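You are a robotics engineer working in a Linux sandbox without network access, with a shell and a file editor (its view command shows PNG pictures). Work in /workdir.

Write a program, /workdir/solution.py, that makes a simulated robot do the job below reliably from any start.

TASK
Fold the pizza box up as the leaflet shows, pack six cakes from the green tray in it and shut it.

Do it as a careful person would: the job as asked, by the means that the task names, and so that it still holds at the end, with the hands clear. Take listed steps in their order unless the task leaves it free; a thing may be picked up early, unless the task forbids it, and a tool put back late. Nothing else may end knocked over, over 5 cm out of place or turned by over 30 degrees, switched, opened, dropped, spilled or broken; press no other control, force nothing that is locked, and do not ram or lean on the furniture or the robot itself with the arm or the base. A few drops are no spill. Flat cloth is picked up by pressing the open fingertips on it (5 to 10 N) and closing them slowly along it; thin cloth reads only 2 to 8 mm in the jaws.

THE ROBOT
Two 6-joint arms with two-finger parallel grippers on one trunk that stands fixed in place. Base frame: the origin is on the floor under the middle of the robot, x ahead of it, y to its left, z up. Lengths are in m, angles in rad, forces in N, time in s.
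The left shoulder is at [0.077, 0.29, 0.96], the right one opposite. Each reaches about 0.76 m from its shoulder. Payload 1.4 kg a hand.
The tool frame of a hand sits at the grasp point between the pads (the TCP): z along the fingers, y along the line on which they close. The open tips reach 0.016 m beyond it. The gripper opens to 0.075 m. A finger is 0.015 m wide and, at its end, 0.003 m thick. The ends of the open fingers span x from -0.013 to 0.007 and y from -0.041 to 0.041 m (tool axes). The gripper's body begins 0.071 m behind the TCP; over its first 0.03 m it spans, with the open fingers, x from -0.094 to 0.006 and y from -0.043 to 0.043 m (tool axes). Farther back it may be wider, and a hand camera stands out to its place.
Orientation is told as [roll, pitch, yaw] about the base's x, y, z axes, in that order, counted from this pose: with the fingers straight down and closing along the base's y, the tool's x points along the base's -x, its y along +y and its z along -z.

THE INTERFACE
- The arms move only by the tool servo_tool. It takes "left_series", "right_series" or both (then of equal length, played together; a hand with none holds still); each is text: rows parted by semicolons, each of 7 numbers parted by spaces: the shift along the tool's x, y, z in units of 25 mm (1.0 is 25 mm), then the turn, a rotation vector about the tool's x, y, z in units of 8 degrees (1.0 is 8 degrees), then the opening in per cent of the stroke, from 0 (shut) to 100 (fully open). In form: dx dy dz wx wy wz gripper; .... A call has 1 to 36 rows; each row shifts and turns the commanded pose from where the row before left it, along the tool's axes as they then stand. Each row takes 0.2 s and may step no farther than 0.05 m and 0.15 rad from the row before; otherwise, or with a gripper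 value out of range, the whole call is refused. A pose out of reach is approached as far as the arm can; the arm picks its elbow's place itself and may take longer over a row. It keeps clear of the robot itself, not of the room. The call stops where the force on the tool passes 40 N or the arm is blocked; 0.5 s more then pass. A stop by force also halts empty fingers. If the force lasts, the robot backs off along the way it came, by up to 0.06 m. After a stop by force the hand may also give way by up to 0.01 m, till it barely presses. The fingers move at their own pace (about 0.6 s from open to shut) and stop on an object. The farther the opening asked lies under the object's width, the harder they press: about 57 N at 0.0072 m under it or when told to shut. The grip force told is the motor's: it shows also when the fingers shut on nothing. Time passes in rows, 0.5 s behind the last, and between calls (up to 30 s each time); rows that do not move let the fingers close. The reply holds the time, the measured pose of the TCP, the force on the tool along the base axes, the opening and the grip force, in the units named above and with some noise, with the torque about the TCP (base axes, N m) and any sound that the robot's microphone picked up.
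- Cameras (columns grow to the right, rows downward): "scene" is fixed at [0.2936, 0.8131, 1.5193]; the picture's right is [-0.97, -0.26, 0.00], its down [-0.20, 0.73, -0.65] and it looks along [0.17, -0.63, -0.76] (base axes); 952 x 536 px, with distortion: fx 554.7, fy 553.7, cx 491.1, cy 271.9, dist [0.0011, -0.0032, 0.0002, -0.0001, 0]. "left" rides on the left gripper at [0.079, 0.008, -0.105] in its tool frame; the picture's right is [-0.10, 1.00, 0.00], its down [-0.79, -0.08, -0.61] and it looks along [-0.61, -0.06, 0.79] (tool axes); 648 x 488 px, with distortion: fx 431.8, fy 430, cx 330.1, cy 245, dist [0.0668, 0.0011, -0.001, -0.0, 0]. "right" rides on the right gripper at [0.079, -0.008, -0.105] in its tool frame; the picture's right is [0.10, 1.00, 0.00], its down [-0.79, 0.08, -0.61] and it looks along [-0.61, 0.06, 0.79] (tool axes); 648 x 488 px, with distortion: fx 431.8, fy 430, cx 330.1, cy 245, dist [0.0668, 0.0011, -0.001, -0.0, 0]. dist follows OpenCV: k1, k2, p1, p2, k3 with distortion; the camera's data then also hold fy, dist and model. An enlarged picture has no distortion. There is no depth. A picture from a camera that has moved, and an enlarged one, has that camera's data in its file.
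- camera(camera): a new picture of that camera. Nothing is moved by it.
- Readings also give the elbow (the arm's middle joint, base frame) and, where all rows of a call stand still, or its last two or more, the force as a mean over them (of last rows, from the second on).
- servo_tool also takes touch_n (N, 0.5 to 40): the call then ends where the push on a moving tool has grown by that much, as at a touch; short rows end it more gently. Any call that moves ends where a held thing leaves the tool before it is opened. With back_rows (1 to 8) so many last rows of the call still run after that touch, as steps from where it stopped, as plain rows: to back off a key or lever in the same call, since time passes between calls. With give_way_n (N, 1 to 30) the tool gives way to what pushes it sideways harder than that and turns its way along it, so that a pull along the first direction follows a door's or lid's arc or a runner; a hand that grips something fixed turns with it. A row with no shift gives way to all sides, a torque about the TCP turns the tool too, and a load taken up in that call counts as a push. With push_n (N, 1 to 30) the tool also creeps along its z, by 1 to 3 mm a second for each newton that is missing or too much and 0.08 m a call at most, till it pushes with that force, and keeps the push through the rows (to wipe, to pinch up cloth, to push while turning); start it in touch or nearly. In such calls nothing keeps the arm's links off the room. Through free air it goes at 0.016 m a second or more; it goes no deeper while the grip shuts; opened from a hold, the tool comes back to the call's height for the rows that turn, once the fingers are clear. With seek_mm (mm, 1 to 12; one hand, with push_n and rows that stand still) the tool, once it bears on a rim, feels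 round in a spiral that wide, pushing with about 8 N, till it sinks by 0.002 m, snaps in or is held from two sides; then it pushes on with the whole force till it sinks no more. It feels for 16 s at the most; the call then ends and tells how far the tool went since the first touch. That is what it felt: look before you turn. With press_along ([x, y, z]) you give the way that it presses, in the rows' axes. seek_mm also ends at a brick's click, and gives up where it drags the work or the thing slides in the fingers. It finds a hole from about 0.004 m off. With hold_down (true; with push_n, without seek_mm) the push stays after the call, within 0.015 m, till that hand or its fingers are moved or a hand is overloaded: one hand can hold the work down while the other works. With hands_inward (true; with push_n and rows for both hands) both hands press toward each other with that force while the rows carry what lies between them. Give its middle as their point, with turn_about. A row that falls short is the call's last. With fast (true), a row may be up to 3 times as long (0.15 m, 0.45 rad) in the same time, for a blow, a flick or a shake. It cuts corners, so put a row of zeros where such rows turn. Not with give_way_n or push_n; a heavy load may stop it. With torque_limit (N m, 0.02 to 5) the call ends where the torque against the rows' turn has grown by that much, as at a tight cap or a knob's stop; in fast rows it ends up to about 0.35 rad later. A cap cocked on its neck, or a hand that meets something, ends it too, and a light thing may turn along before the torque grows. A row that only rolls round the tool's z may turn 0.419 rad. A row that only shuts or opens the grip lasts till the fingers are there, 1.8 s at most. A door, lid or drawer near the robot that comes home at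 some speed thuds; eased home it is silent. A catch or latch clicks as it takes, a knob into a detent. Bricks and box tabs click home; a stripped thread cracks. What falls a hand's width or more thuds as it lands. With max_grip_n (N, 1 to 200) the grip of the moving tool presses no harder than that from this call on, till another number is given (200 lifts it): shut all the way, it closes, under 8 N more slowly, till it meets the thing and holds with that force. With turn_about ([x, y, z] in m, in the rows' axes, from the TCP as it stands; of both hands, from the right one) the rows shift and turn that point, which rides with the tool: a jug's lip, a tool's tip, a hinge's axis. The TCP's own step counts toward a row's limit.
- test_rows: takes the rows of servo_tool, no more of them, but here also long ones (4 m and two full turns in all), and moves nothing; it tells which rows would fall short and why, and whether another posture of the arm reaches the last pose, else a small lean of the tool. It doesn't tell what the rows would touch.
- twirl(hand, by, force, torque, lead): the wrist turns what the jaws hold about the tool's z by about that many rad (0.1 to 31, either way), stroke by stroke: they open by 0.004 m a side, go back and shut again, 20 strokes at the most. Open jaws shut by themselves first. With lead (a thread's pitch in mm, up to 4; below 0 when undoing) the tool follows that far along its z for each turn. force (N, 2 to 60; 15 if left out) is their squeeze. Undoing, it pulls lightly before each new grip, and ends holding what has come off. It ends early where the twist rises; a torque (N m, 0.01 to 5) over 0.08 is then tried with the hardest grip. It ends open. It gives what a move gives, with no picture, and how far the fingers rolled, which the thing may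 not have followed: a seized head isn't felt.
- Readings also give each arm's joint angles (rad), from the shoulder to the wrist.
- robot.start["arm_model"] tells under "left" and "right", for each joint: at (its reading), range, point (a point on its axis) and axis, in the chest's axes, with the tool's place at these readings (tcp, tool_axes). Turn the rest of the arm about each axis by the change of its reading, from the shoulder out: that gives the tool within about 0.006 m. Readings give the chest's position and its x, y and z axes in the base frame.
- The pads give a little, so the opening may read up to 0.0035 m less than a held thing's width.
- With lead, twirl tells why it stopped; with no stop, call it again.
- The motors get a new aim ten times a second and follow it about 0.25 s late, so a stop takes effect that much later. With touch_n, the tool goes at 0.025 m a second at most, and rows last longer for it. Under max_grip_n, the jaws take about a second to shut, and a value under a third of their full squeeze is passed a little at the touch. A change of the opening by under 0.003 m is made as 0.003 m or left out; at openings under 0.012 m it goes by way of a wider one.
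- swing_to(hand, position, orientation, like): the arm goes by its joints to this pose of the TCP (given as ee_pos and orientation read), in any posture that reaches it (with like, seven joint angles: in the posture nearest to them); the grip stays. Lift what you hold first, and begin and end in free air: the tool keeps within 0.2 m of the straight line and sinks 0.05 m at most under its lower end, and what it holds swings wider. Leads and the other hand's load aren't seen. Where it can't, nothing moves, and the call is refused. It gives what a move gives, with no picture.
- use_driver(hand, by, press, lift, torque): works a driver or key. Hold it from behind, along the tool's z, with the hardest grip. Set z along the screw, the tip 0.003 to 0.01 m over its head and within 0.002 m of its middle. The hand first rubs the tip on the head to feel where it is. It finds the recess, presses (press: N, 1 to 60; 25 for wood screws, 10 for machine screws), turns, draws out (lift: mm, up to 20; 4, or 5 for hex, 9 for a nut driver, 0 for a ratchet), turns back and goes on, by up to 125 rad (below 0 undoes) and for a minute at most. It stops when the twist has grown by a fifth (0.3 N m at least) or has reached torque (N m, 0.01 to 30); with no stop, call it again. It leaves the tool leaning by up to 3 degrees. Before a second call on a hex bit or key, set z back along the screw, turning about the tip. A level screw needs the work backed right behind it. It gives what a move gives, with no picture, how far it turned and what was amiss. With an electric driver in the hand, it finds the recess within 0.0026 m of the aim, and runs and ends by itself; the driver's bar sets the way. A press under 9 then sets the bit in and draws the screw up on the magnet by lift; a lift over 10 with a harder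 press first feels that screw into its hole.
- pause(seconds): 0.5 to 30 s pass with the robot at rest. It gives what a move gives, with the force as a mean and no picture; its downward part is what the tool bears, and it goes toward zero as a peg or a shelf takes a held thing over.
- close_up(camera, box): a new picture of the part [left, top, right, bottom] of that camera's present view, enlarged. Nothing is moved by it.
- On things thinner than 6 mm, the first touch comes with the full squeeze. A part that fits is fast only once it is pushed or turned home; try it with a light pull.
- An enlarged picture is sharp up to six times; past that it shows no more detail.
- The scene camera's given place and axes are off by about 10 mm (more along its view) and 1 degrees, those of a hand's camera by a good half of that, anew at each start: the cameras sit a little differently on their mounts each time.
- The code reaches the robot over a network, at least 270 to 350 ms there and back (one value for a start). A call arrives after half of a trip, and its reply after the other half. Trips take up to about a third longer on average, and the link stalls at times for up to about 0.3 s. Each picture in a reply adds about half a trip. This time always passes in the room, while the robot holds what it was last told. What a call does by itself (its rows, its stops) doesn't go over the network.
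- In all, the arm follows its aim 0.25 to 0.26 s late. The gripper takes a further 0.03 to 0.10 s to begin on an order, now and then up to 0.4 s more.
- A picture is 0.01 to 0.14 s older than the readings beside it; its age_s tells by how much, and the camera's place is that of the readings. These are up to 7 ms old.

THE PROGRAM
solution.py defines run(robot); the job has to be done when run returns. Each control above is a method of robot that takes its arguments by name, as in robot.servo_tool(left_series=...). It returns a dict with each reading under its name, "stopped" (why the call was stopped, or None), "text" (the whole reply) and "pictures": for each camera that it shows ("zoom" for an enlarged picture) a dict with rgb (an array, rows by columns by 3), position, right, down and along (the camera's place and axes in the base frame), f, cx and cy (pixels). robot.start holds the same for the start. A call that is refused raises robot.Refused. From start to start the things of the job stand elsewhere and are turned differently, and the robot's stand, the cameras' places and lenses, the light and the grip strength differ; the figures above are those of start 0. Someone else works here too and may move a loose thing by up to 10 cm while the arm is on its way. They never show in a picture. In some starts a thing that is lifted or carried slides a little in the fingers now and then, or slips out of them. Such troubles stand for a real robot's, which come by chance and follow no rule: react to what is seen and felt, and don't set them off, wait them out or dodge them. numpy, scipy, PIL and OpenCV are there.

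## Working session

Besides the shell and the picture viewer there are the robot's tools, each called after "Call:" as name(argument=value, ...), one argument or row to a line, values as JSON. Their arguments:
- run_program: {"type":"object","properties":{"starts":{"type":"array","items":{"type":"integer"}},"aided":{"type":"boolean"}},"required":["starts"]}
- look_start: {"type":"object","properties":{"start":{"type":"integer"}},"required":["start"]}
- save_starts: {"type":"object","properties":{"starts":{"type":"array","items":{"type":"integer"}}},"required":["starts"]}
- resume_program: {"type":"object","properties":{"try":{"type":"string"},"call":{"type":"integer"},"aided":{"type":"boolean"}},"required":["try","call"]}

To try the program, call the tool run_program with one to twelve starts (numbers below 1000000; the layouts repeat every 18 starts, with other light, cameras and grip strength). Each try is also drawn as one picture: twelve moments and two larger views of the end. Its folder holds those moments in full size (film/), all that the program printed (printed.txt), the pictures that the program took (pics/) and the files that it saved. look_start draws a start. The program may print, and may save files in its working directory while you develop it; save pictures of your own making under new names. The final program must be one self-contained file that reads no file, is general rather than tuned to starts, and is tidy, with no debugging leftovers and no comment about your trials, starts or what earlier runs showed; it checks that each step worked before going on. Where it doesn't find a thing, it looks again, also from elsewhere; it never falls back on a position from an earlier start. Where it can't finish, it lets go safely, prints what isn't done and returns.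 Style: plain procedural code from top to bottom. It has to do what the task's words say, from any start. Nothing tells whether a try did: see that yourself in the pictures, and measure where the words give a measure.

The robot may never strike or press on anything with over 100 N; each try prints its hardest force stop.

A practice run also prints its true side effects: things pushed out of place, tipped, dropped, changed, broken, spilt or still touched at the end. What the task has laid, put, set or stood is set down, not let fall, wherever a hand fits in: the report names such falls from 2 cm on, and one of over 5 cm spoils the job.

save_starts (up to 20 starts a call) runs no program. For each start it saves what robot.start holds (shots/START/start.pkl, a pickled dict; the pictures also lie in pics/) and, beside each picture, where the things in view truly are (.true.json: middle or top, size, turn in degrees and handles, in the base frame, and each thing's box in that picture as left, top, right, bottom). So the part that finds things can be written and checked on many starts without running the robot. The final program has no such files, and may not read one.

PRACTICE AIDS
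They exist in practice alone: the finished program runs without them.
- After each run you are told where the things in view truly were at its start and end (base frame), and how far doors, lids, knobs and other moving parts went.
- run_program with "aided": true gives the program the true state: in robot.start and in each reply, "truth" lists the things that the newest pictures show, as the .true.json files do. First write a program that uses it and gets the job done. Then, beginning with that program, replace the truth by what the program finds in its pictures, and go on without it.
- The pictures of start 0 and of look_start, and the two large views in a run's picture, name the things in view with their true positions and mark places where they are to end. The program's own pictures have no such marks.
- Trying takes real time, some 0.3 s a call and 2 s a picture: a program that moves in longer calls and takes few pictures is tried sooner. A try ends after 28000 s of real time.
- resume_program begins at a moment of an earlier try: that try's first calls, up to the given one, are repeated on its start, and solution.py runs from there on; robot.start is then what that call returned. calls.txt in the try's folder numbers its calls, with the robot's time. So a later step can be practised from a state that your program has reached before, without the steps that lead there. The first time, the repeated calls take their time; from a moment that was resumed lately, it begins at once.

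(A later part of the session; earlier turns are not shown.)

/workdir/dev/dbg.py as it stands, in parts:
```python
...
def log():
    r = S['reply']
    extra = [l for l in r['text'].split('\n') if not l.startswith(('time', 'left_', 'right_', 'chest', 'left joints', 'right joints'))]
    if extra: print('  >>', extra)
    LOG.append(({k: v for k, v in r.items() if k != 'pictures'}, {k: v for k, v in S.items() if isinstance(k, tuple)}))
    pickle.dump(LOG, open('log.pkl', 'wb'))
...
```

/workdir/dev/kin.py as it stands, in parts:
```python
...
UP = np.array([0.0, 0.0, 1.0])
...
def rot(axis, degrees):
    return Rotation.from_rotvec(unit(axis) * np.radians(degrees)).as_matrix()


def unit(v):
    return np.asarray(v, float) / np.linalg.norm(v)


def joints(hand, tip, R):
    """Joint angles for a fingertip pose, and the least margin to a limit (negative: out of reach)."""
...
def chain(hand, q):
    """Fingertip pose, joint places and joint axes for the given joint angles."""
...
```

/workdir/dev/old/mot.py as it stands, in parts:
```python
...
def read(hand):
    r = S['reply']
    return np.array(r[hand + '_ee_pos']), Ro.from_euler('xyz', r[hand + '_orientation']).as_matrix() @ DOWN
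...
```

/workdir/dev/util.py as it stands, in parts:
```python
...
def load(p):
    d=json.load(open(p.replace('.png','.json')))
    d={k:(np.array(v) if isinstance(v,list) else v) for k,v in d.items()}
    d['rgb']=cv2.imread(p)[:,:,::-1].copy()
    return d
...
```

View /tmp/a.png

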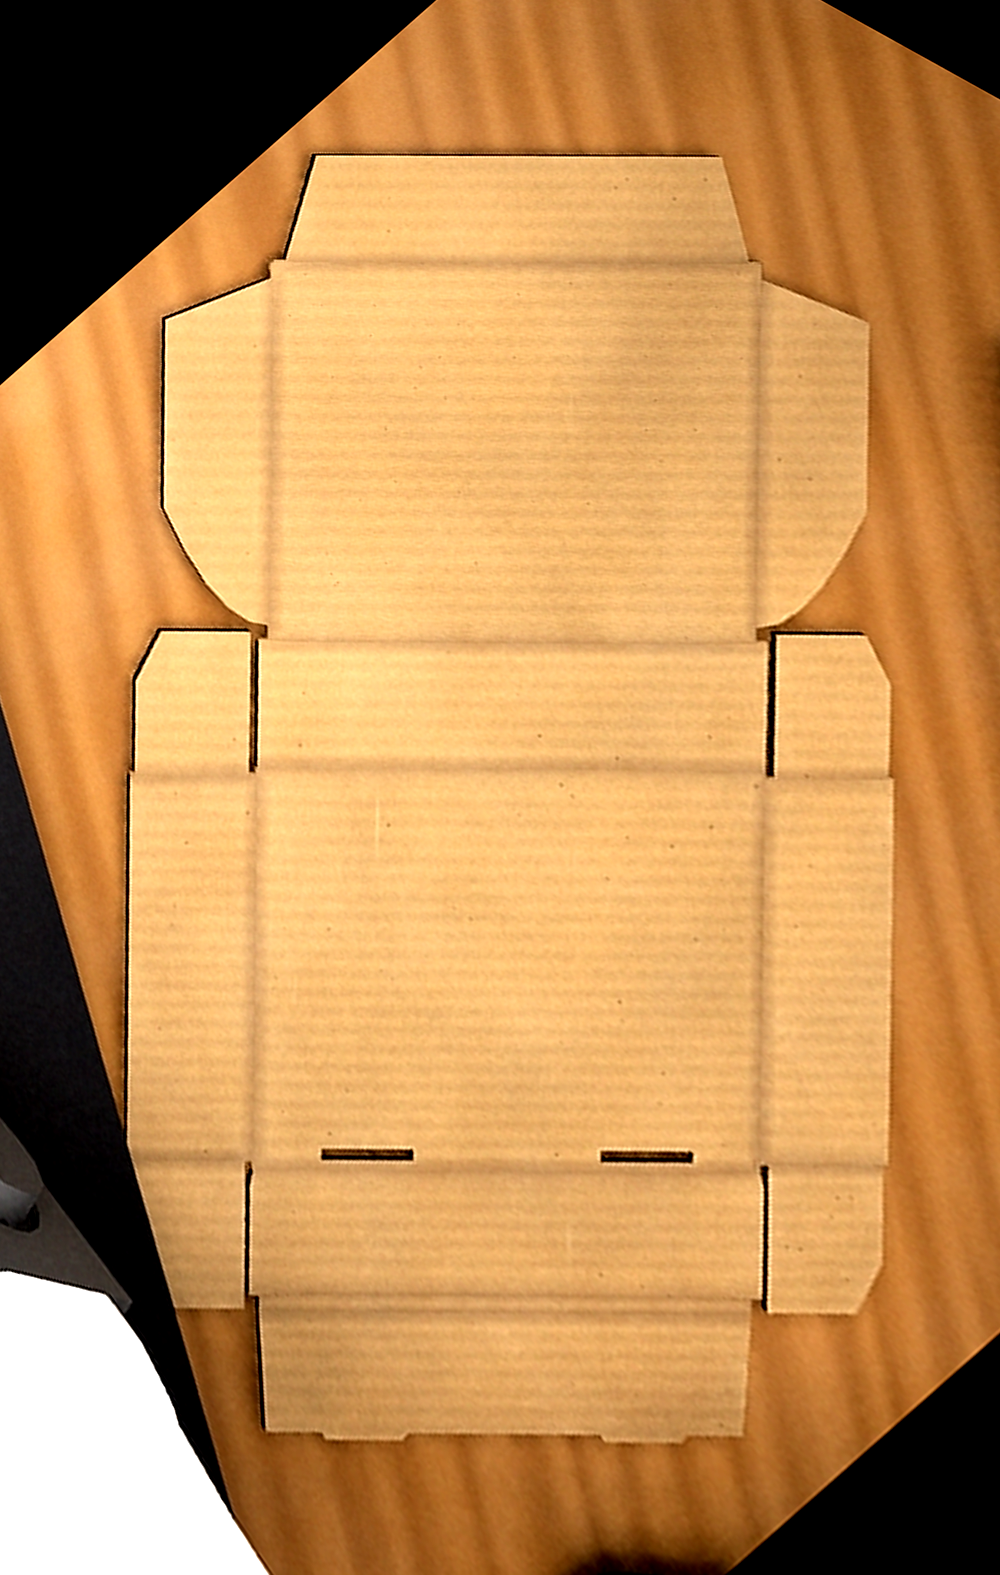

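```bash
cd /workdir; python3 - <<'E'
import numpy as np,cv2
src=np.float32([(258,768),(767,771),(251,1163),(762,1168),(275,261),(757,262),(270,640),(753,642),(249,1296),(760,1300)])
dst=np.float32([(-101.5,81.5),(101.5,81.5),(-101.5,-81.5),(101.5,-81.5),(-97,285.6),(97,285.6),(-97,132.5),(97,132.5),(-101.5,-132.5),(101.5,-132.5)])
H,_=cv2.findHomography(src,dst)
f=lambda P:np.round(cv2.perspectiveTransform(np.float32(P)[None],H)[0],1).tolist()
print(np.round(np.array(f(src))-dst,1).T)
for n,P in dict(flap=[(316,156),(719,157),(289,261),(748,261)],lidc=[(272,261),(762,262),(267,639),(757,641)],wingL=[(270,279),(166,320),(163,506),(204,580),(231,610),(252,623),(267,626)],wingR=[(762,280),(869,323),(866,512),(825,584),(797,614),(776,626),(757,629)],
 earBL=[(250,631),(161,631),(136,679),(134,771),(130,772),(250,771)],earBR=[(776,635),(862,635),(890,684),(890,778),(893,779),(775,777)],bw=[(259,640),(767,642)],
 earFL=[(245,1164),(243,1308)],earFR=[(768,1166),(768,1313),(857,1314),(882,1264),(883,1166),(888,1165)],inner=[(262,1298),(266,1431),(322,1433),(326,1440),(404,1440),(408,1433),(599,1435),(604,1442),(684,1443),(690,1436),(743,1436),(750,1301)],
 slot=[(322,1149),(413,1149),(413,1160),(322,1160),(601,1151),(693,1151),(693,1163),(601,1163)]).items(): print(n,f(P))
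E
```

```text
[[ 0.5  0.8 -0.4  0.4  0.4 -0.7  0.2 -0.8 -0.6  0.2]
 [-1.2 -1.3  1.8  1.5  0.6  0.6 -0.3 -0.2 -0.9 -0.6]]
flap [[-80.5999984741211, 328.8999938964844], [80.69999694824219, 328.70001220703125], [-90.9000015258789, 286.20001220703125], [92.69999694824219, 286.5]]
lidc [[-97.80000305175781, 286.20001220703125], [98.30000305175781, 286.20001220703125], [-98.0, 132.60000610351562], [97.80000305175781, 132.6999969482422]]
wingL [[-98.5, 278.79998779296875], [-140.10000610351562, 262.1000061035156], [-140.39999389648438, 186.39999389648438], [-123.5999984741211, 156.5], [-112.5999984741211, 144.3000030517578], [-104.0999984741211, 139.10000610351562], [-98.0999984741211, 137.89999389648438]]
wingR [[98.30000305175781, 278.8999938964844], [141.10000610351562, 261.5], [140.6999969482422, 185.10000610351562], [124.5999984741211, 155.89999389648438], [113.5999984741211, 143.6999969482422], [105.30000305175781, 138.8000030517578], [97.80000305175781, 137.60000610351562]]
earBL [[-104.9000015258789, 135.8000030517578], [-140.60000610351562, 135.6999969482422], [-150.39999389648438, 116.0999984741211], [-150.6999969482422, 78.80000305175781], [-152.3000030517578, 78.4000015258789], [-104.19999694824219, 79.0999984741211]]
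earBR [[105.4000015258789, 135.1999969482422], [139.60000610351562, 135.39999389648438], [150.89999389648438, 115.5999984741211], [151.3000030517578, 77.69999694824219], [152.5, 77.30000305175781], [105.5, 77.80000305175781]]
bw [[-101.19999694824219, 132.1999969482422], [101.80000305175781, 132.39999389648438]]
earFL [[-104.30000305175781, -80.0999984741211], [-104.5, -138.3000030517578]]
earFR [[104.30000305175781, -79.0999984741211], [104.9000015258789, -138.3000030517578], [140.3000030517578, -138.39999389648438], [150.0, -118.19999694824219], [150.0, -78.80000305175781], [152.0, -78.30000305175781]]
inner [[-96.9000015258789, -134.1999969482422], [-94.69999694824219, -187.89999389648438], [-72.30000305175781, -188.5], [-70.69999694824219, -191.3000030517578], [-39.5, -191.0], [-37.900001525878906, -188.10000610351562], [38.20000076293945, -188.10000610351562], [40.20000076293945, -190.89999389648438], [72.0999984741211, -191.0], [74.4000015258789, -188.1999969482422], [95.5, -188.0], [97.69999694824219, -133.60000610351562]]
slot [[-73.5999984741211, -73.80000305175781], [-37.20000076293945, -73.5], [-37.20000076293945, -77.9000015258789], [-73.5, -78.19999694824219], [37.79999923706055, -73.5999984741211], [74.4000015258789, -73.30000305175781], [74.5, -78.19999694824219], [37.79999923706055, -78.5]]
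```

```bash
cd /workdir; cat > dev/card.py <<'E'


TABLE = 0.74
HALF_CARD = 0.0015


def blank():
    """Panels of the flat blank as name: (parent, outline in m). An outline starts with its hinge and runs anticlockwise.
    The box frame has u across the blank, v from the front wall to the lid and z up."""
    panels = {
        'base': (None, [(-101.5, -81.5), (101.5, -81.5), (101.5, 81.5), (-101.5, 81.5)]),
        'front wall': ('base', [(101.5, -81.5), (-101.5, -81.5), (-101.5, -132.5), (101.5, -132.5)]),
        'wall top': ('front wall', [(97.3, -132.5), (-97.3, -132.5), (-97.1, -139.5), (97.1, -139.5)]),
        'inner wall': ('wall top', [(97.1, -139.5), (-97.1, -139.5), (-95.1, -188), (-73, -188), (-71.4, -191), (-39.8, -191), (-38, -188),
                                    (38, -188), (39.8, -191), (71.4, -191), (73, -188), (95.1, -188)]),
        'back wall': ('base', [(-101.5, 81.5), (101.5, 81.5), (101.5, 132.5), (-101.5, 132.5)]),
        'lid': ('back wall', [(-97.5, 132.5), (97.5, 132.5), (97.5, 285.8), (-97.5, 285.8)]),
        'lid flap': ('lid', [(-92, 285.8), (92, 285.8), (80.7, 328.8), (-80.7, 328.8)])}
    for name, parent, outline in [
            ('side', 'base', [(101.5, 78.3), (101.5, -78.3), (152.4, -78.3), (152.4, 78.3)]),
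            ('front ear', 'side', [(150.6, -78.3), (104.8, -78.3), (104.8, -136.5), (140, -136.5), (150.6, -117)]),
            ('back ear', 'side', [(104.8, 78.3), (150.6, 78.3), (150.6, 117), (140, 136.5), (104.8, 136.5)]),
            ('wing', 'lid', [(97.5, 279), (97.5, 137.8), (104.7, 139), (113, 144), (124, 156), (140.6, 186), (140.6, 262)])]:
        mirrored = [(-u, v) for u, v in outline[1::-1] + outline[:1:-1]]
        for where, points in (('far ', outline), ('near ', mirrored)):
            panels[where + name] = (where + parent if parent == 'side' else parent, points)
    return {name: (parent, np.array([(u / 1000, v / 1000, HALF_CARD) for u, v in points])) for name, (parent, points) in panels.items()}


PANELS = blank()


def folded(angles):
    """Turn and shift of each panel in the box frame, for hinge angles in degrees."""
    frames = {'base': (np.eye(3), np.zeros(3))}
    for name, (parent, outline) in PANELS.items():
        if parent:
            A, a = frames[parent]
            R = rot(outline[1] - outline[0], angles.get(name, 0.0))
            frames[name] = A @ R, a + A @ (outline[0] - R @ outline[0])
    return frames


def rims(spacing=0.005):
    """Points along the cut edges of each panel with the direction that leads into the panel."""
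    found = {}
    for name, (_, outline) in PANELS.items():
        points = []
        for a, b in zip(outline[1:], np.roll(outline, -1, 0)[1:]):
            n = max(1, int(np.linalg.norm(b - a) / spacing))
            points += [(a + (b - a) * (k + 0.5) / n, np.cross(UP, unit(b - a))) for k in range(n)]
        others = [o for other, (_, o) in PANELS.items() if other != name]
        found[name] = np.array([(p, n) for p, n in points if not any(inside(o, (p - 0.001 * n)[None])[0] for o in others)])
    return {name: points for name, points in found.items() if len(points)}


def inside(outline, points):
    hull = outline if len(outline) < 12 else outline[[0, 1, 2, -1]]
    edges = np.roll(hull, -1, 0) - hull
    d = points[:, None] - hull
    return (edges[:, 0] * d[..., 1] - edges[:, 1] * d[..., 0] > 0).all(1)


RIMS = rims()


def project(camera, points):
    q = (points - camera['position']) @ np.array([camera['right'], camera['down'], camera['along']]).T
    xy = q[..., :2] / np.maximum(q[..., 2:], 0.01)
    k = camera.get('dist', [0, 0])
    r2 = np.minimum((xy ** 2).sum(-1, keepdims=True), 2.0)
    return xy * (1 + k[0] * r2 + k[1] * r2 ** 2) * [camera['f'], camera.get('fy', camera['f'])] + [camera['cx'], camera['cy']]


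def sample(image, pixels):
    flat = pixels.reshape(-1, pixels.shape[-2], 2).astype(np.float32)
    return cv2.remap(image, flat, None, cv2.INTER_LINEAR, borderMode=cv2.BORDER_REPLICATE).reshape(pixels.shape[:-1] + image.shape[2:])
E
cat > dev/calib.py <<'E'
import sys,glob,json
exec(open('dev/kin.py').read()+open('dev/card.py').read())
from scipy.optimize import least_squares
sys.path.insert(0,'dev'); from util import load
np.set_printoptions(precision=1,suppress=True,linewidth=200)
def moved(c,x,about):
    E=Rotation.from_rotvec(x[3:]).as_matrix()
    return dict(c,position=about+E@(c['position']-about)+x[:3],right=E@c['right'],down=E@c['down'],along=E@c['along'])
def fit(c,o,yaw,about,name):
    B=rot(UP,yaw); PN=np.concatenate(list(RIMS.values()))
    P=(PN[:,0]+[0,0,HALF_CARD])@B.T+o; N=PN[:,1]@B.T
    L=np.log(cv2.GaussianBlur(c['rgb'].astype(np.float32),(0,0),1.0)+4); f=L@np.float32([-0.5,1,0.5]); card=(L[...,0]-L[...,2]>0.2).astype(np.float32)
    H,W=f.shape
    def prof(cc,R):
        p=project(cc,P); t=project(cc,P+np.cross(N,UP)*1e-3)-p; n=np.c_[-t[:,1],t[:,0]]; n/=np.linalg.norm(n,axis=1)[:,None]+1e-9
        n*=np.sign(((project(cc,P+N*1e-3)-p)*n).sum(1))[:,None]
        s=np.arange(-R,R+1); Q=p[:,None]+n[:,None]*s[:,None]
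        g=sample(f,Q+n[:,None]*1.5)-sample(f,Q-n[:,None]*1.5); g*=sample(card,Q+n[:,None]*4)
        g*=(Q>2).all(-1)&(Q<[W-3,H-3]).all(-1)
        return p,n,s,np.clip(g,0,0.3)
    x=np.zeros(6)
    best=[]
    p,n,s,g=prof(c,70); g=cv2.GaussianBlur(g,(0,0),3,sigmaY=1e-3)
    J=np.array([((project(moved(c,np.r_[0,0,0,d],about),P)-p)*n).sum(1)/1e-3 for d in np.eye(3)*1e-3]).T
    G=np.radians(np.stack(np.meshgrid(*[np.arange(-7,7.1,.7)]*3),-1).reshape(-1,3))
    sc=g[np.arange(len(p)),np.clip(np.round(G@J.T).astype(int)+70,0,140)].sum(1); x[3:]=G[sc.argmax()]
    for R in (14,10,7,4,3):
        p,n,s,g=prof(moved(c,x,about),R); k=(g*np.exp(-(s/R)**2)).argmax(1); w=g[np.arange(len(p)),k]; ok=w>0.06
        tgt=p+n*s[k][:,None]
        r=least_squares(lambda x:np.r_[((project(moved(c,x,about),P[ok])-tgt[ok])*n[ok]).sum(1),x[:3]/0.02,x[3:]/0.1],x,loss='cauchy',f_scale=R/4,x_scale=0.01); x=r.x
    im=c['rgb'][:,:,::-1].copy()
    for q in project(c,P): cv2.circle(im,tuple(np.clip(q,-999,999).astype(int)),1,(255,0,0),-1)
    for q in project(moved(c,x,about),P): cv2.circle(im,tuple(np.clip(q,-999,999).astype(int)),1,(0,0,255),-1)
    return x,ok.sum(),np.median(np.abs(r.fun)),im
if __name__=='__main__':
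  I=[]
  for run,o,yaw in [('013_start3',[0.435,0.186],6),('013_start5',[0.493,0.153],8),('013_start10',[0.46,0.209],-19)]:
    for f in sorted(glob.glob(f'runs/{run}/pics/*.png'))[3:17]:
        c=load(f); h='left' if 'left' in f else 'right'; sg=1 if h=='left' else -1
        if 'zoom' in f: continue
        M=np.array([[-0.10*sg,1,0],[-0.79,-0.08*sg,-0.61],[-0.61,-0.06*sg,0.79]]); R=Rotation.from_matrix(np.array([c['right'],c['down'],c['along']]).T@M).as_matrix()
        tip=c['position']-R@[0.079,0.008*sg,-0.121]
        x,n,e,im=fit(c,np.r_[o,TABLE],yaw,tip,f); I.append(cv2.resize(im,None,fx=.6,fy=.6,interpolation=cv2.INTER_AREA))
        q=joints(h,tip,R)[0]; t,_,Pp,A=chain(h,q); J=np.r_[np.cross(A,t-Pp).T,A.T]
        print(run[4:],h[0],'q',q,'dp',x[:3]*1000,'dw',np.degrees(x[3:]),'dq',np.degrees(np.linalg.solve(J,x)),n,'%.2f'%e)
  cv2.imwrite('/tmp/a.png',np.vstack([np.hstack(I[k:k+5]) for k in range(0,15,5)]))
E
python3 dev/calib.py
```

```text
start3 l q [ 0.4  0.3  2.1  0.6 -0.2 -1.3] dp [ 5.3 -3.9  1.8] dw [-1.4  0.4  3.3] dq [-0.6  0.3 -0.6  0.5 -0.4 -4.1] 98 0.02
start3 l q [ 0.2  0.4  1.8  0.8 -0.2  0.2] dp [-1.3 -3.5  2. ] dw [-1.9  0.9  3.8] dq [ 0.7 -0.  -0.1  0.5 -1.5 -3.4] 136 0.01
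start3 l q [-0.5 -0.   2.3  0.3  0.   0.6] dp [-2.1  5.7 -6.2] dw [-2.6  2.3  1.7] dq [ 2.4  0.3  0.5  0.1 -3.2 -1.3] 151 0.01
start3 l q [ 0.2  0.6  1.5  0.8 -0.5  0.8] dp [-6.4 -8.3 -0.9] dw [-0.5  0.7  4.3] dq [-0.9 -2.7  4.8 -4.3  0.9 -6. ] 105 0.07
start3 l q [-0.4  0.3  2.   0.4  0.2 -0.9] dp [-1.3  4.3 -3.5] dw [-2.3  0.7  1.8] dq [ 1.4 -0.4  1.5 -1.1 -1.9 -1.6] 143 0.01
start3 l q [-0.3  0.3  1.8  0.6  0.  -0. ] dp [-3.  -0.6 -3.5] dw [-2.   1.3  2.5] dq [ 0.6  0.1  0.4  0.1 -1.2 -2.8] 123 0.02
start3 l q [ 0.4  0.2  2.1  0.7 -0.5 -0.6] dp [ 2.9 -4.9  4.1] dw [-2.1  0.6  3.1] dq [-0.1 -0.4  0.3 -0.2 -1.1 -3.9] 141 0.01
start3 l q [-0.6  0.4  1.6  1.   0.3 -1.2] dp [-1.3  2.8 -3.9] dw [-1.1 -0.2  3. ] dq [ 0.6 -0.9  2.2 -1.4 -0.5 -2.6] 191 0.01
start3 l q [-0.5  0.6  1.4  1.1  0.2 -0.7] dp [ 0.4  1.6 -3.3] dw [-0.6  0.5  3.4] dq [ 0.7  0.3  0.3  0.  -0.5 -2.9] 157 0.03
start3 r q [0.5 1.  0.9 0.8 0.4 1.5] dp [-5.6  0.3 -5.8] dw [ 0.5 -3.1  1.6] dq [ 0.5 -3.8  8.9 -7.5 -0.6 -1.6] 102 0.02
start3 r q [ 0.7  1.   0.9  1.1 -0.2  1.6] dp [-1.1 -1.3 -7.6] dw [ 0.5 -1.3  1.6] dq [-0.  -2.8  7.2 -6.1 -0.  -1.7] 95 0.04
start3 r q [ 0.9  1.   0.8  1.1  0.1 -0.7] dp [ 5.3  2.6 -7.5] dw [-0.5 -1.8  1.1] dq [ 0.3  0.9  0.1 -1.5 -1.5 -1.2] 194 0.04
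start3 r q [ 0.8  0.7  1.4  0.8 -0.2  0.6] dp [ 1.9  0.5 -8.9] dw [-0.2 -1.3  1.6] dq [ 0.3  0.1  2.1 -3.2 -0.7 -1.6] 159 0.02
start3 r q [ 1.   0.6  1.7  0.3 -0.3 -1. ] dp [ 6.5 -8.9 -5.7] dw [-0.2 -2.   1.7] dq [-0.9 -1.   4.5 -5.4 -0.3 -3.4] 214 0.28
start5 l q [ 0.3  0.5  1.8  0.6 -0.2 -1.3] dp [  7.9  16.7 -45.2] dw [-9.3 -2.6  4.3] dq [  6.3   7.4   3.4 -10.8  -9.9   0.1] 13 0.40
start5 l q [ 0.   0.6  1.5  0.9 -0.2  0.2] dp [38.8 -8.6 10.1] dw [-2.8 19.9  3.5] dq [ -0.4  26.4 -43.2  35.8  -1.5  -4.2] 51 0.90
start5 l q [-0.5  0.2  2.   0.3  0.   0.7] dp [-319.8   -2.3   43.2] dw [  8.  -10.   28.7] dq [-36.  -60.5  70.3 -14.7  45.4 -47.6] 96 0.35
start5 l q [ 0.1  0.8  1.2  0.9 -0.5  0.8] dp [-92.2 -44.3  45.6] dw [14.2  0.3 15. ] dq [-10.  -37.6  52.2 -27.8  19.9 -23.9] 43 0.18
start5 l q [-0.4  0.5  1.6  0.5  0.2 -0.9] dp [16.3 14.4 14.9] dw [-6.  13.9  3.9] dq [  6.7   8.1 -20.6  23.  -11.1  -3.5] 63 0.05
start5 l q [-0.5  0.2  2.2  0.3  0.3  1.2] dp [-14.7   2.4 -48.5] dw [-2.2 -3.1  7.1] dq [ -2.    4.7   8.6 -14.1   3.3  -9. ] 58 0.02
start5 l q [-0.4  0.5  1.4  0.7  0.  -0. ] dp [-46.    5.2   8.7] dw [-5.5  2.7  2.9] dq [  0.8 -10.   13.1  -2.4  -4.5  -4.6] 57 0.30
start5 l q [ 0.3  0.4  1.9  0.7 -0.5 -0.7] dp [-14.9  -1.4  -7.9] dw [-4.2  3.4 -7.1] dq [ 1.6  5.3 -4.2  7.3 -4.4  9. ] 67 0.66
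start5 l q [-0.5  0.7  1.1  1.2  0.3 -1.2] dp [-14.2  41.  -16. ] dw [-9.6  1.1 -4.9] dq [  7.3 -15.6  29.7 -21.1 -10.1  11.5] 61 0.03
start5 r q [ 0.7  0.8  1.2  0.8 -0.2  0.6] dp [ 1.7  3.9 -7.1] dw [-5.1 -1.5  5.6] dq [ 2.   3.1 -3.8  1.8 -3.7 -5. ] 136 0.02
start5 r q [ 0.9  0.7  1.6  0.3 -0.3 -1. ] dp [-4.4  0.9 -9.7] dw [-6.4 -2.   5. ] dq [ 1.8  1.8  0.3 -0.1 -3.5 -5.8] 139 0.14
start5 r q [0.5 1.  0.8 1.2 0.3 0.3] dp [-6.2  9.1 23. ] dw [-4.4  3.2  5.2] dq [  2.1  11.5 -27.4  22.   -1.5  -3.7] 153 0.31
start5 r q [ 0.9  0.9  1.   1.1 -0.5 -0.1] dp [-0.3  4.6 -5.3] dw [-6.  -0.   5.1] dq [ 1.9  3.6 -3.6  2.3 -3.4 -4.5] 219 0.02
start5 r q [ 0.7  0.6  1.7  0.3 -0.1 -0.1] dp [-2.9  1.9 -2.7] dw [-5.  -0.6  6. ] dq [ 1.4  1.4 -2.3  2.9 -1.1 -6.1] 231 0.13
start10 l q [ 0.3  0.7  1.5  0.8 -0.2 -1.3] dp [ 5.9  7.6 -1.6] dw [-4.3  2.5  6.2] dq [ 1.7  3.6 -5.3  4.7 -2.4 -5.1] 78 0.01
start10 l q [ 0.2  0.7  1.3  1.  -0.2  0.2] dp [6.1 0.1 0.5] dw [-2.8  2.9  6.8] dq [ 1.2  3.8 -6.1  4.3 -1.7 -6. ] 103 0.01
start10 l q [-0.3  0.   2.3  0.3  0.   0.6] dp [ 2.6 -0.2 -8.4] dw [-3.3  3.9  5.3] dq [ 1.5  3.5 -3.2  2.3 -1.7 -5.6] 139 0.00
start10 l q [ 0.1  0.9  1.   1.  -0.5  0.8] dp [ 0.5 -5.   4.3] dw [-3.1  4.5  5.9] dq [ 0.1  2.9 -5.8  4.1 -1.  -7.2] 119 0.01
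start10 l q [-0.4  0.2  2.   0.4  0.2 -0.9] dp [ 9.  11.7 -6.8] dw [-3.5  3.1  5.2] dq [ 3.6  2.6 -2.4  2.  -3.  -3.7] 156 0.01
start10 l q [-0.3  0.1  2.3  0.3  0.3  1.2] dp [ -1.7  -0.1 -12.7] dw [-3.3  1.   5.4] dq [ 0.9  2.7 -1.6  0.6 -1.6 -5.8] 187 0.02
start10 l q [-0.3  0.3  1.8  0.6  0.  -0. ] dp [ 6.6  5.1 -5. ] dw [-3.3  3.5  4.9] dq [ 2.5  3.4 -4.2  3.3 -2.7 -4. ] 152 0.02
start10 l q [ 0.4  0.5  1.7  0.8 -0.4 -0.7] dp [9.9 3.7 1. ] dw [-4.7  3.4  5.6] dq [ 1.1  3.9 -4.9  3.7 -2.  -5.4] 161 0.01
start10 l q [-0.4  0.3  1.7  1.   0.3 -1.2] dp [-0.1 16.5 11.3] dw [-5.2  4.5  3.1] dq [ 5.9 -0.4 -2.4  4.1 -6.8  2.1] 135 0.16
start10 r q [ 0.9  0.9  0.9  1.3  0.1 -0.7] dp [  1.6   5.4 -10.7] dw [ 0.2 -2.1 -1.3] dq [ 0.8 -0.9  4.1 -5.  -1.7  1.9] 195 0.02
start10 r q [ 0.7  0.9  1.1  1.  -0.2  1.6] dp [-2.8  4.1 -1. ] dw [-0.  -0.9 -1. ] dq [ 0.9 -0.6  1.4 -1.2 -1.   1.8] 100 0.00
start10 r q [ 0.7  0.9  1.   0.9 -0.3  1.4] dp [-0.6  2.9 -1.6] dw [ 0.4 -1.1 -0.9] dq [ 0.5 -0.7  1.9 -2.  -0.9  1.3] 91 0.01
start10 r q [ 1.1  0.7  1.6  0.4 -0.3 -1. ] dp [ 3.6  4.6 -6.6] dw [ 0.5 -1.5 -0.9] dq [ 0.4  1.6 -0.3 -2.3 -1.6  0.6] 183 0.02
start10 r q [ 0.7  0.9  1.   1.   0.1 -1.5] dp [-4.7 -0.5 -7.8] dw [ 5.8 -4.6 -1.6] dq [ -0.1 -10.3  21.9 -19.1   1.    1.7] 134 0.42
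```

View /tmp/a.png

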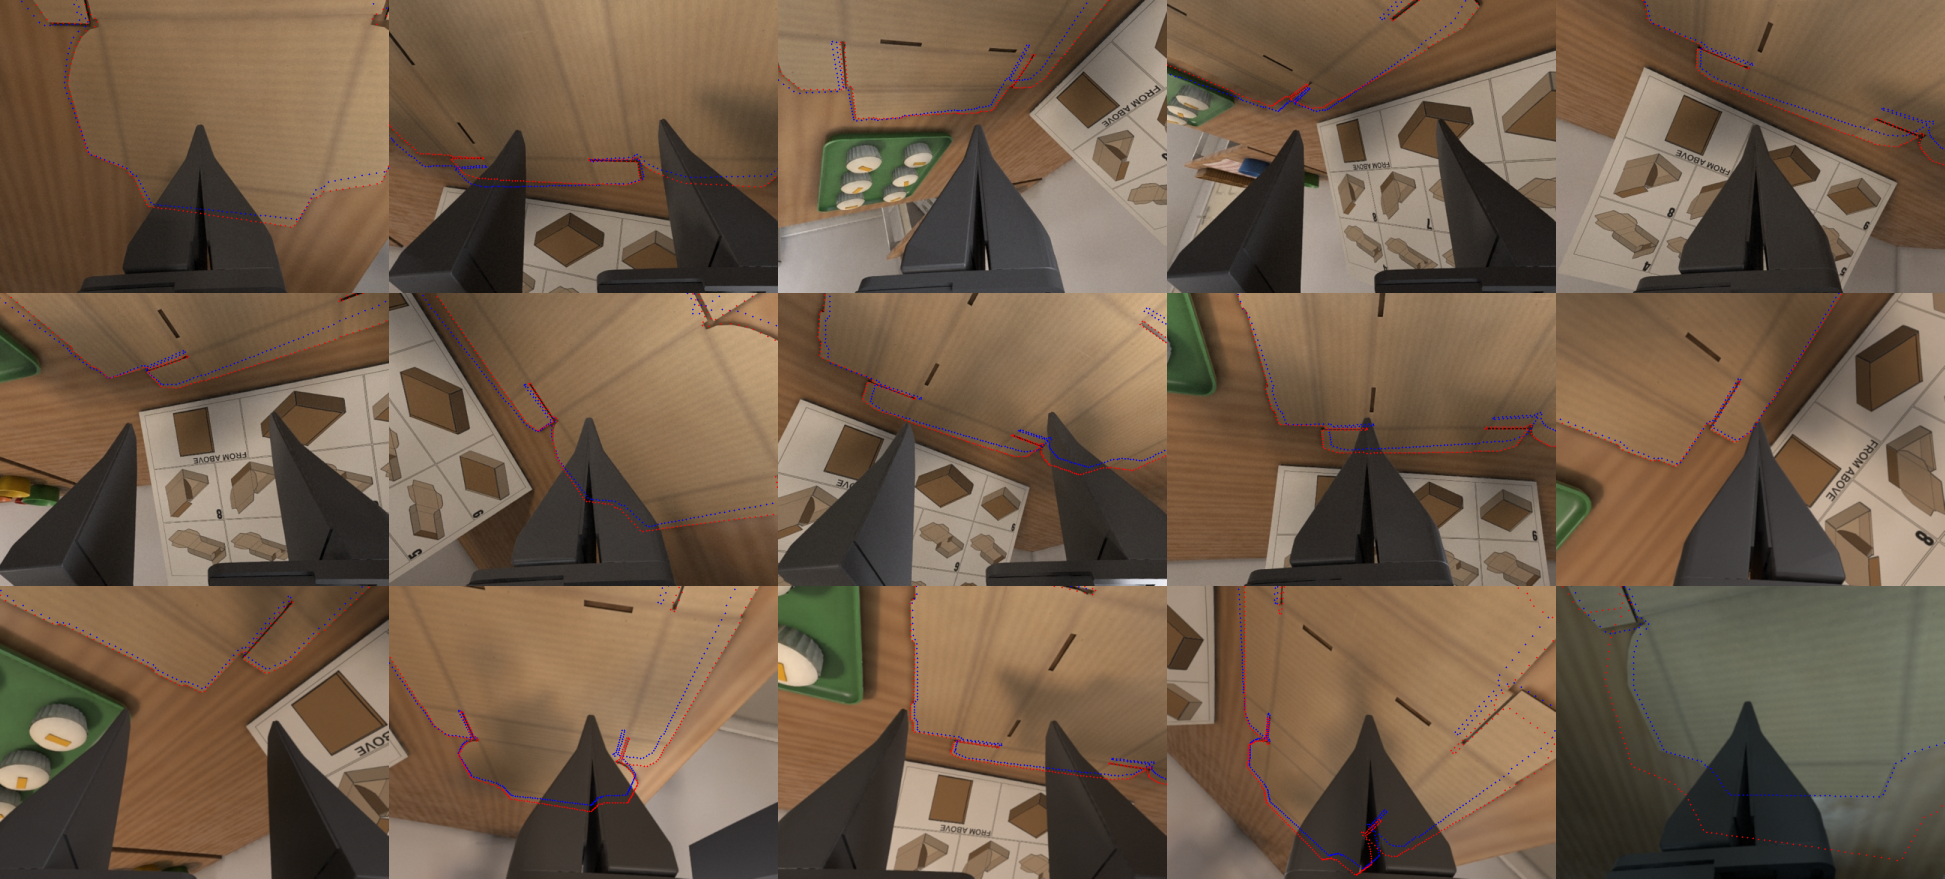

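```bash
cd /workdir; cat > dev/calib2.py <<'E'
exec(open('dev/calib.py').read().split("if __name__")[0].replace("return x,ok.sum(),np.median(np.abs(r.fun)),im","g=np.abs(r.fun[:-6])<1.5; return x,(P[ok][g],tgt[ok][g],n[ok][g])"))
for run,o,yaw,h in [('013_start3',[0.435,0.186],6,'left'),('013_start3',[0.435,0.186],6,'right'),('013_start10',[0.46,0.209],-19,'left'),('013_start5',[0.493,0.153],8,'right')]:
    D=[]
    for f in sorted(glob.glob(f'runs/{run}/pics/*_{h}.png'))[1:(10 if h=='left' else 6)]:
        c=load(f); sg=1 if h=='left' else -1
        M=np.array([[-0.10*sg,1,0],[-0.79,-0.08*sg,-0.61],[-0.61,-0.06*sg,0.79]]); R=Rotation.from_matrix(np.array([c['right'],c['down'],c['along']]).T@M).as_matrix()
        tip=c['position']-R@[0.079,0.008*sg,-0.121]
        x,m=fit(c,np.r_[o,TABLE],yaw,tip,f)
        q=joints(h,tip,R)[0]; t,_,Pp,A=chain(h,q); J=np.r_[np.cross(A,t-Pp).T,A.T]
        D.append((c,tip,R,q,J,m,Pp,A))
    def grav(q,Pp,A,tip):
        ms=[(1.0,(Pp[1]+Pp[2])/2,2),(0.9,(Pp[2]+Pp[3])/2,3),(0.5,Pp[4],4),(0.7,(Pp[4]+tip)/2,6)]
        return np.array([sum(A[k]@np.cross(p-Pp[k],[0,0,-9.8*m]) for m,p,n in ms if k<n) for k in range(6)])
    def err(model,y,d):
        c,tip,R,q,J,m,Pp,A=d
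        if model=='dq': t,R2,_,_=chain(h,q+y[:6]); return np.r_[t-tip,Rotation.from_matrix(R2@R.T).as_rotvec()]
        if model=='dq+p': t,R2,_,_=chain(h,q+y[:6]); return np.r_[t-tip+y[6:9]*.1,Rotation.from_matrix(R2@R.T).as_rotvec()]
        if model=='dq+sag': t,R2,_,_=chain(h,q+y[:6]+grav(q,Pp,A,tip)*np.r_[0,y[6:9],0,0]*.1); return np.r_[t-tip,Rotation.from_matrix(R2@R.T).as_rotvec()]
        if model=='world': return np.r_[y[:3]*.1,y[3:6]]
        if model=='wrist': return np.r_[y[:3]*.1,J[3:,3:]@y[3:6]]
    for model in ['world','wrist','dq','dq+p','dq+sag']:
        def res(y):
            out=[]
            for d in D:
                c,tip,R,q,J,(P,T,n),_,_=d
                c=moved(c,np.r_[R@y[9:12]*.1,R@y[12:15]],c['position'])
                P=(P-np.r_[o,0])@rot(UP,np.degrees(y[15])).T+np.r_[o,0]
                out.append(((project(moved(c,err(model,y,d),tip),P)-T)*n).sum(1))
            return np.r_[np.concatenate(out),y[:9]/0.02,y[9:12]/0.01,y[12:16]/0.002]
        r=least_squares(res,np.zeros(16),loss='soft_l1',x_scale=0.01)
        print(run[4:],h,model,'rms %.2f'%np.mean(np.abs(r.fun)),np.degrees(r.x[:6]),r.x[6:9]*100,'cam',r.x[9:12]*100,np.degrees(r.x[12:]))
        if model=='dq+p': print('     tip err',np.array([err(model,r.x,d)[:3]*1000 for d in D]).round().astype(int).tolist())
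E
python3 dev/calib2.py
```

```text
start3 left world rms 2.56 [ 0.4 -0.7 -2.3 -0.3  1.1  4.2] [-0. -0.  0.] cam [10.   3.8  0.6] [ 1.9 -1.5 -0.5  1.3]
start3 left wrist rms 1.88 [ 3.2  3.7  0.   2.1 -1.7 -3.1] [-0.  0. -0.] cam [11.7  1.   1.2] [ 0.9 -1.5 -0.1 -0.1]
start3 left dq rms 1.59 [ 1.4 -0.7 -0.1  1.5 -1.4 -2.8] [-0.  0. -0.] cam [8.9 1.4 9.4] [ 0.7 -1.4 -0.   1.2]
start3 left dq+p rms 0.87 [ 0.4 -0.1  0.5  1.1 -1.4 -3. ] [8.4 4.7 1.6] cam [6.  0.6 2.1] [ 0.5 -0.9 -0.   0.1]
     tip err [[5, 1, 2], [2, -1, 3], [0, 5, -3], [0, 0, 2], [2, 4, -1], [1, 3, -1], [5, -1, 4], [3, 5, 0], [2, 5, 1]]
start3 left dq+sag rms 0.91 [ 1.  -1.2 -1.4  2.2 -1.1 -2.7] [ 0.8  2.3 18.1] cam [ 5.5  1.6 11.8] [ 0.5 -0.8 -0.   0.5]
start3 right world rms 0.78 [ 3.3  1.  -1.9 -0.1 -1.5  2.8] [ 0. -0. -0.] cam [ 0.5 -3.4  2.7] [-0.1  0.5 -0.6  2. ]
start3 right wrist rms 1.28 [ 1.6  1.3 -3.5 -1.  -0.9 -1.9] [ 0.  0. -0.] cam [-0.1 -3.7  0.1] [-0.2  0.5  0.   0.2]
start3 right dq rms 1.20 [ 0.1  1.  -0.7 -0.9 -0.8 -2.2] [-0.  0. -0.] cam [ 3. -1.  3.] [-0.2 -0.1  0.   0.8]
start3 right dq+p rms 1.07 [-0.2 -0.4 -1.   0.4 -1.1 -2. ] [ -3.5   4.  -15.6] cam [ 1.3 -2.3 -0.3] [-0.4  0.3  0.   0.1]
     tip err [[2, 1, -9], [1, 1, -8], [4, 3, -7], [4, 2, -8], [4, 5, -5]]
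start3 right dq+sag rms 1.04 [-0.   1.  -4.5 -1.6 -0.6 -2.7] [-1.2 19.6  0.7] cam [ 2.9 -0.4  4.4] [-0.3  0.  -0.   1.1]
start10 left world rms 2.76 [ 1.4 -0.1 -3.2 -2.7  3.   8.3] [-0. -0.  0.] cam [-2.9  0.8 -4.8] [0.7 0.5 0.1 2.2]
start10 left wrist rms 3.30 [ 7.9  6.1 -1.2  4.9 -3.6 -4.6] [-0.  0.  0.] cam [-0.7 -6.1 -1. ] [-0.6  0.1  0.  -1.6]
start10 left dq rms 2.38 [ 2.3 -0.9  0.2  1.9 -2.5 -6.2] [-0.  0.  0.] cam [-4.9  3.4 11.8] [ 0.2  0.1 -0.   2.3]
start10 left dq+p rms 1.17 [ 0.9 -0.4  0.7  2.2 -2.3 -5.8] [14.4  6.  -3. ] cam [-4.7  0.1  0.1] [-0.4 -0.  -0.   0.1]
     tip err [[8, 3, 0], [3, -2, 1], [-1, 5, -10], [0, 2, 0], [4, 6, -6], [-2, 8, -12], [1, 4, -6], [9, 0, 3], [5, 6, -4]]
start10 left dq+sag rms 1.29 [ 1.7  1.3 -2.   3.2 -2.3 -5.7] [-1.7 -2.1 27.9] cam [-1.9 -3.1 12. ] [-1.1 -0.3  0.   0.5]
start5 right world rms 1.89 [-2.8 -1.6 -2.3 -3.2 -2.4  3.1] [-0.  0. -0.] cam [-8.7 -2.1  3.6] [-1.   1.5 -2.6 -0.7]
start5 right wrist rms 2.09 [-6.2  1.3 -0.2  1.7 -4.  -3.5] [-0. -0. -0.] cam [-1.3  2.   6.7] [-1.1  0.1 -0.1 -3.8]
start5 right dq rms 1.72 [ 1.3 -0.1  0.5  0.6 -3.5 -6. ] [-0.  0. -0.] cam [-3.9  6.5  9.7] [-1.2 -0.1 -0.  -0.2]
start5 right dq+p rms 1.51 [ 1.4 -1.5  0.4  2.2 -3.4 -6. ] [  4.1   1.4 -11.9] cam [-4.2  7.6  7.5] [-1.  -0.1 -0.  -0. ]
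     tip err [[-3, -8, -2], [1, -1, 3], [-3, -6, -6], [1, -5, 7], [1, -7, -3]]
start5 right dq+sag rms 1.55 [ 1.3  0.9 -0.1  1.1 -3.4 -6. ] [-1.5 -0.3  1.2] cam [-3.3  7.4  9.5] [-1.  -0.2 -0.  -0.1]
```

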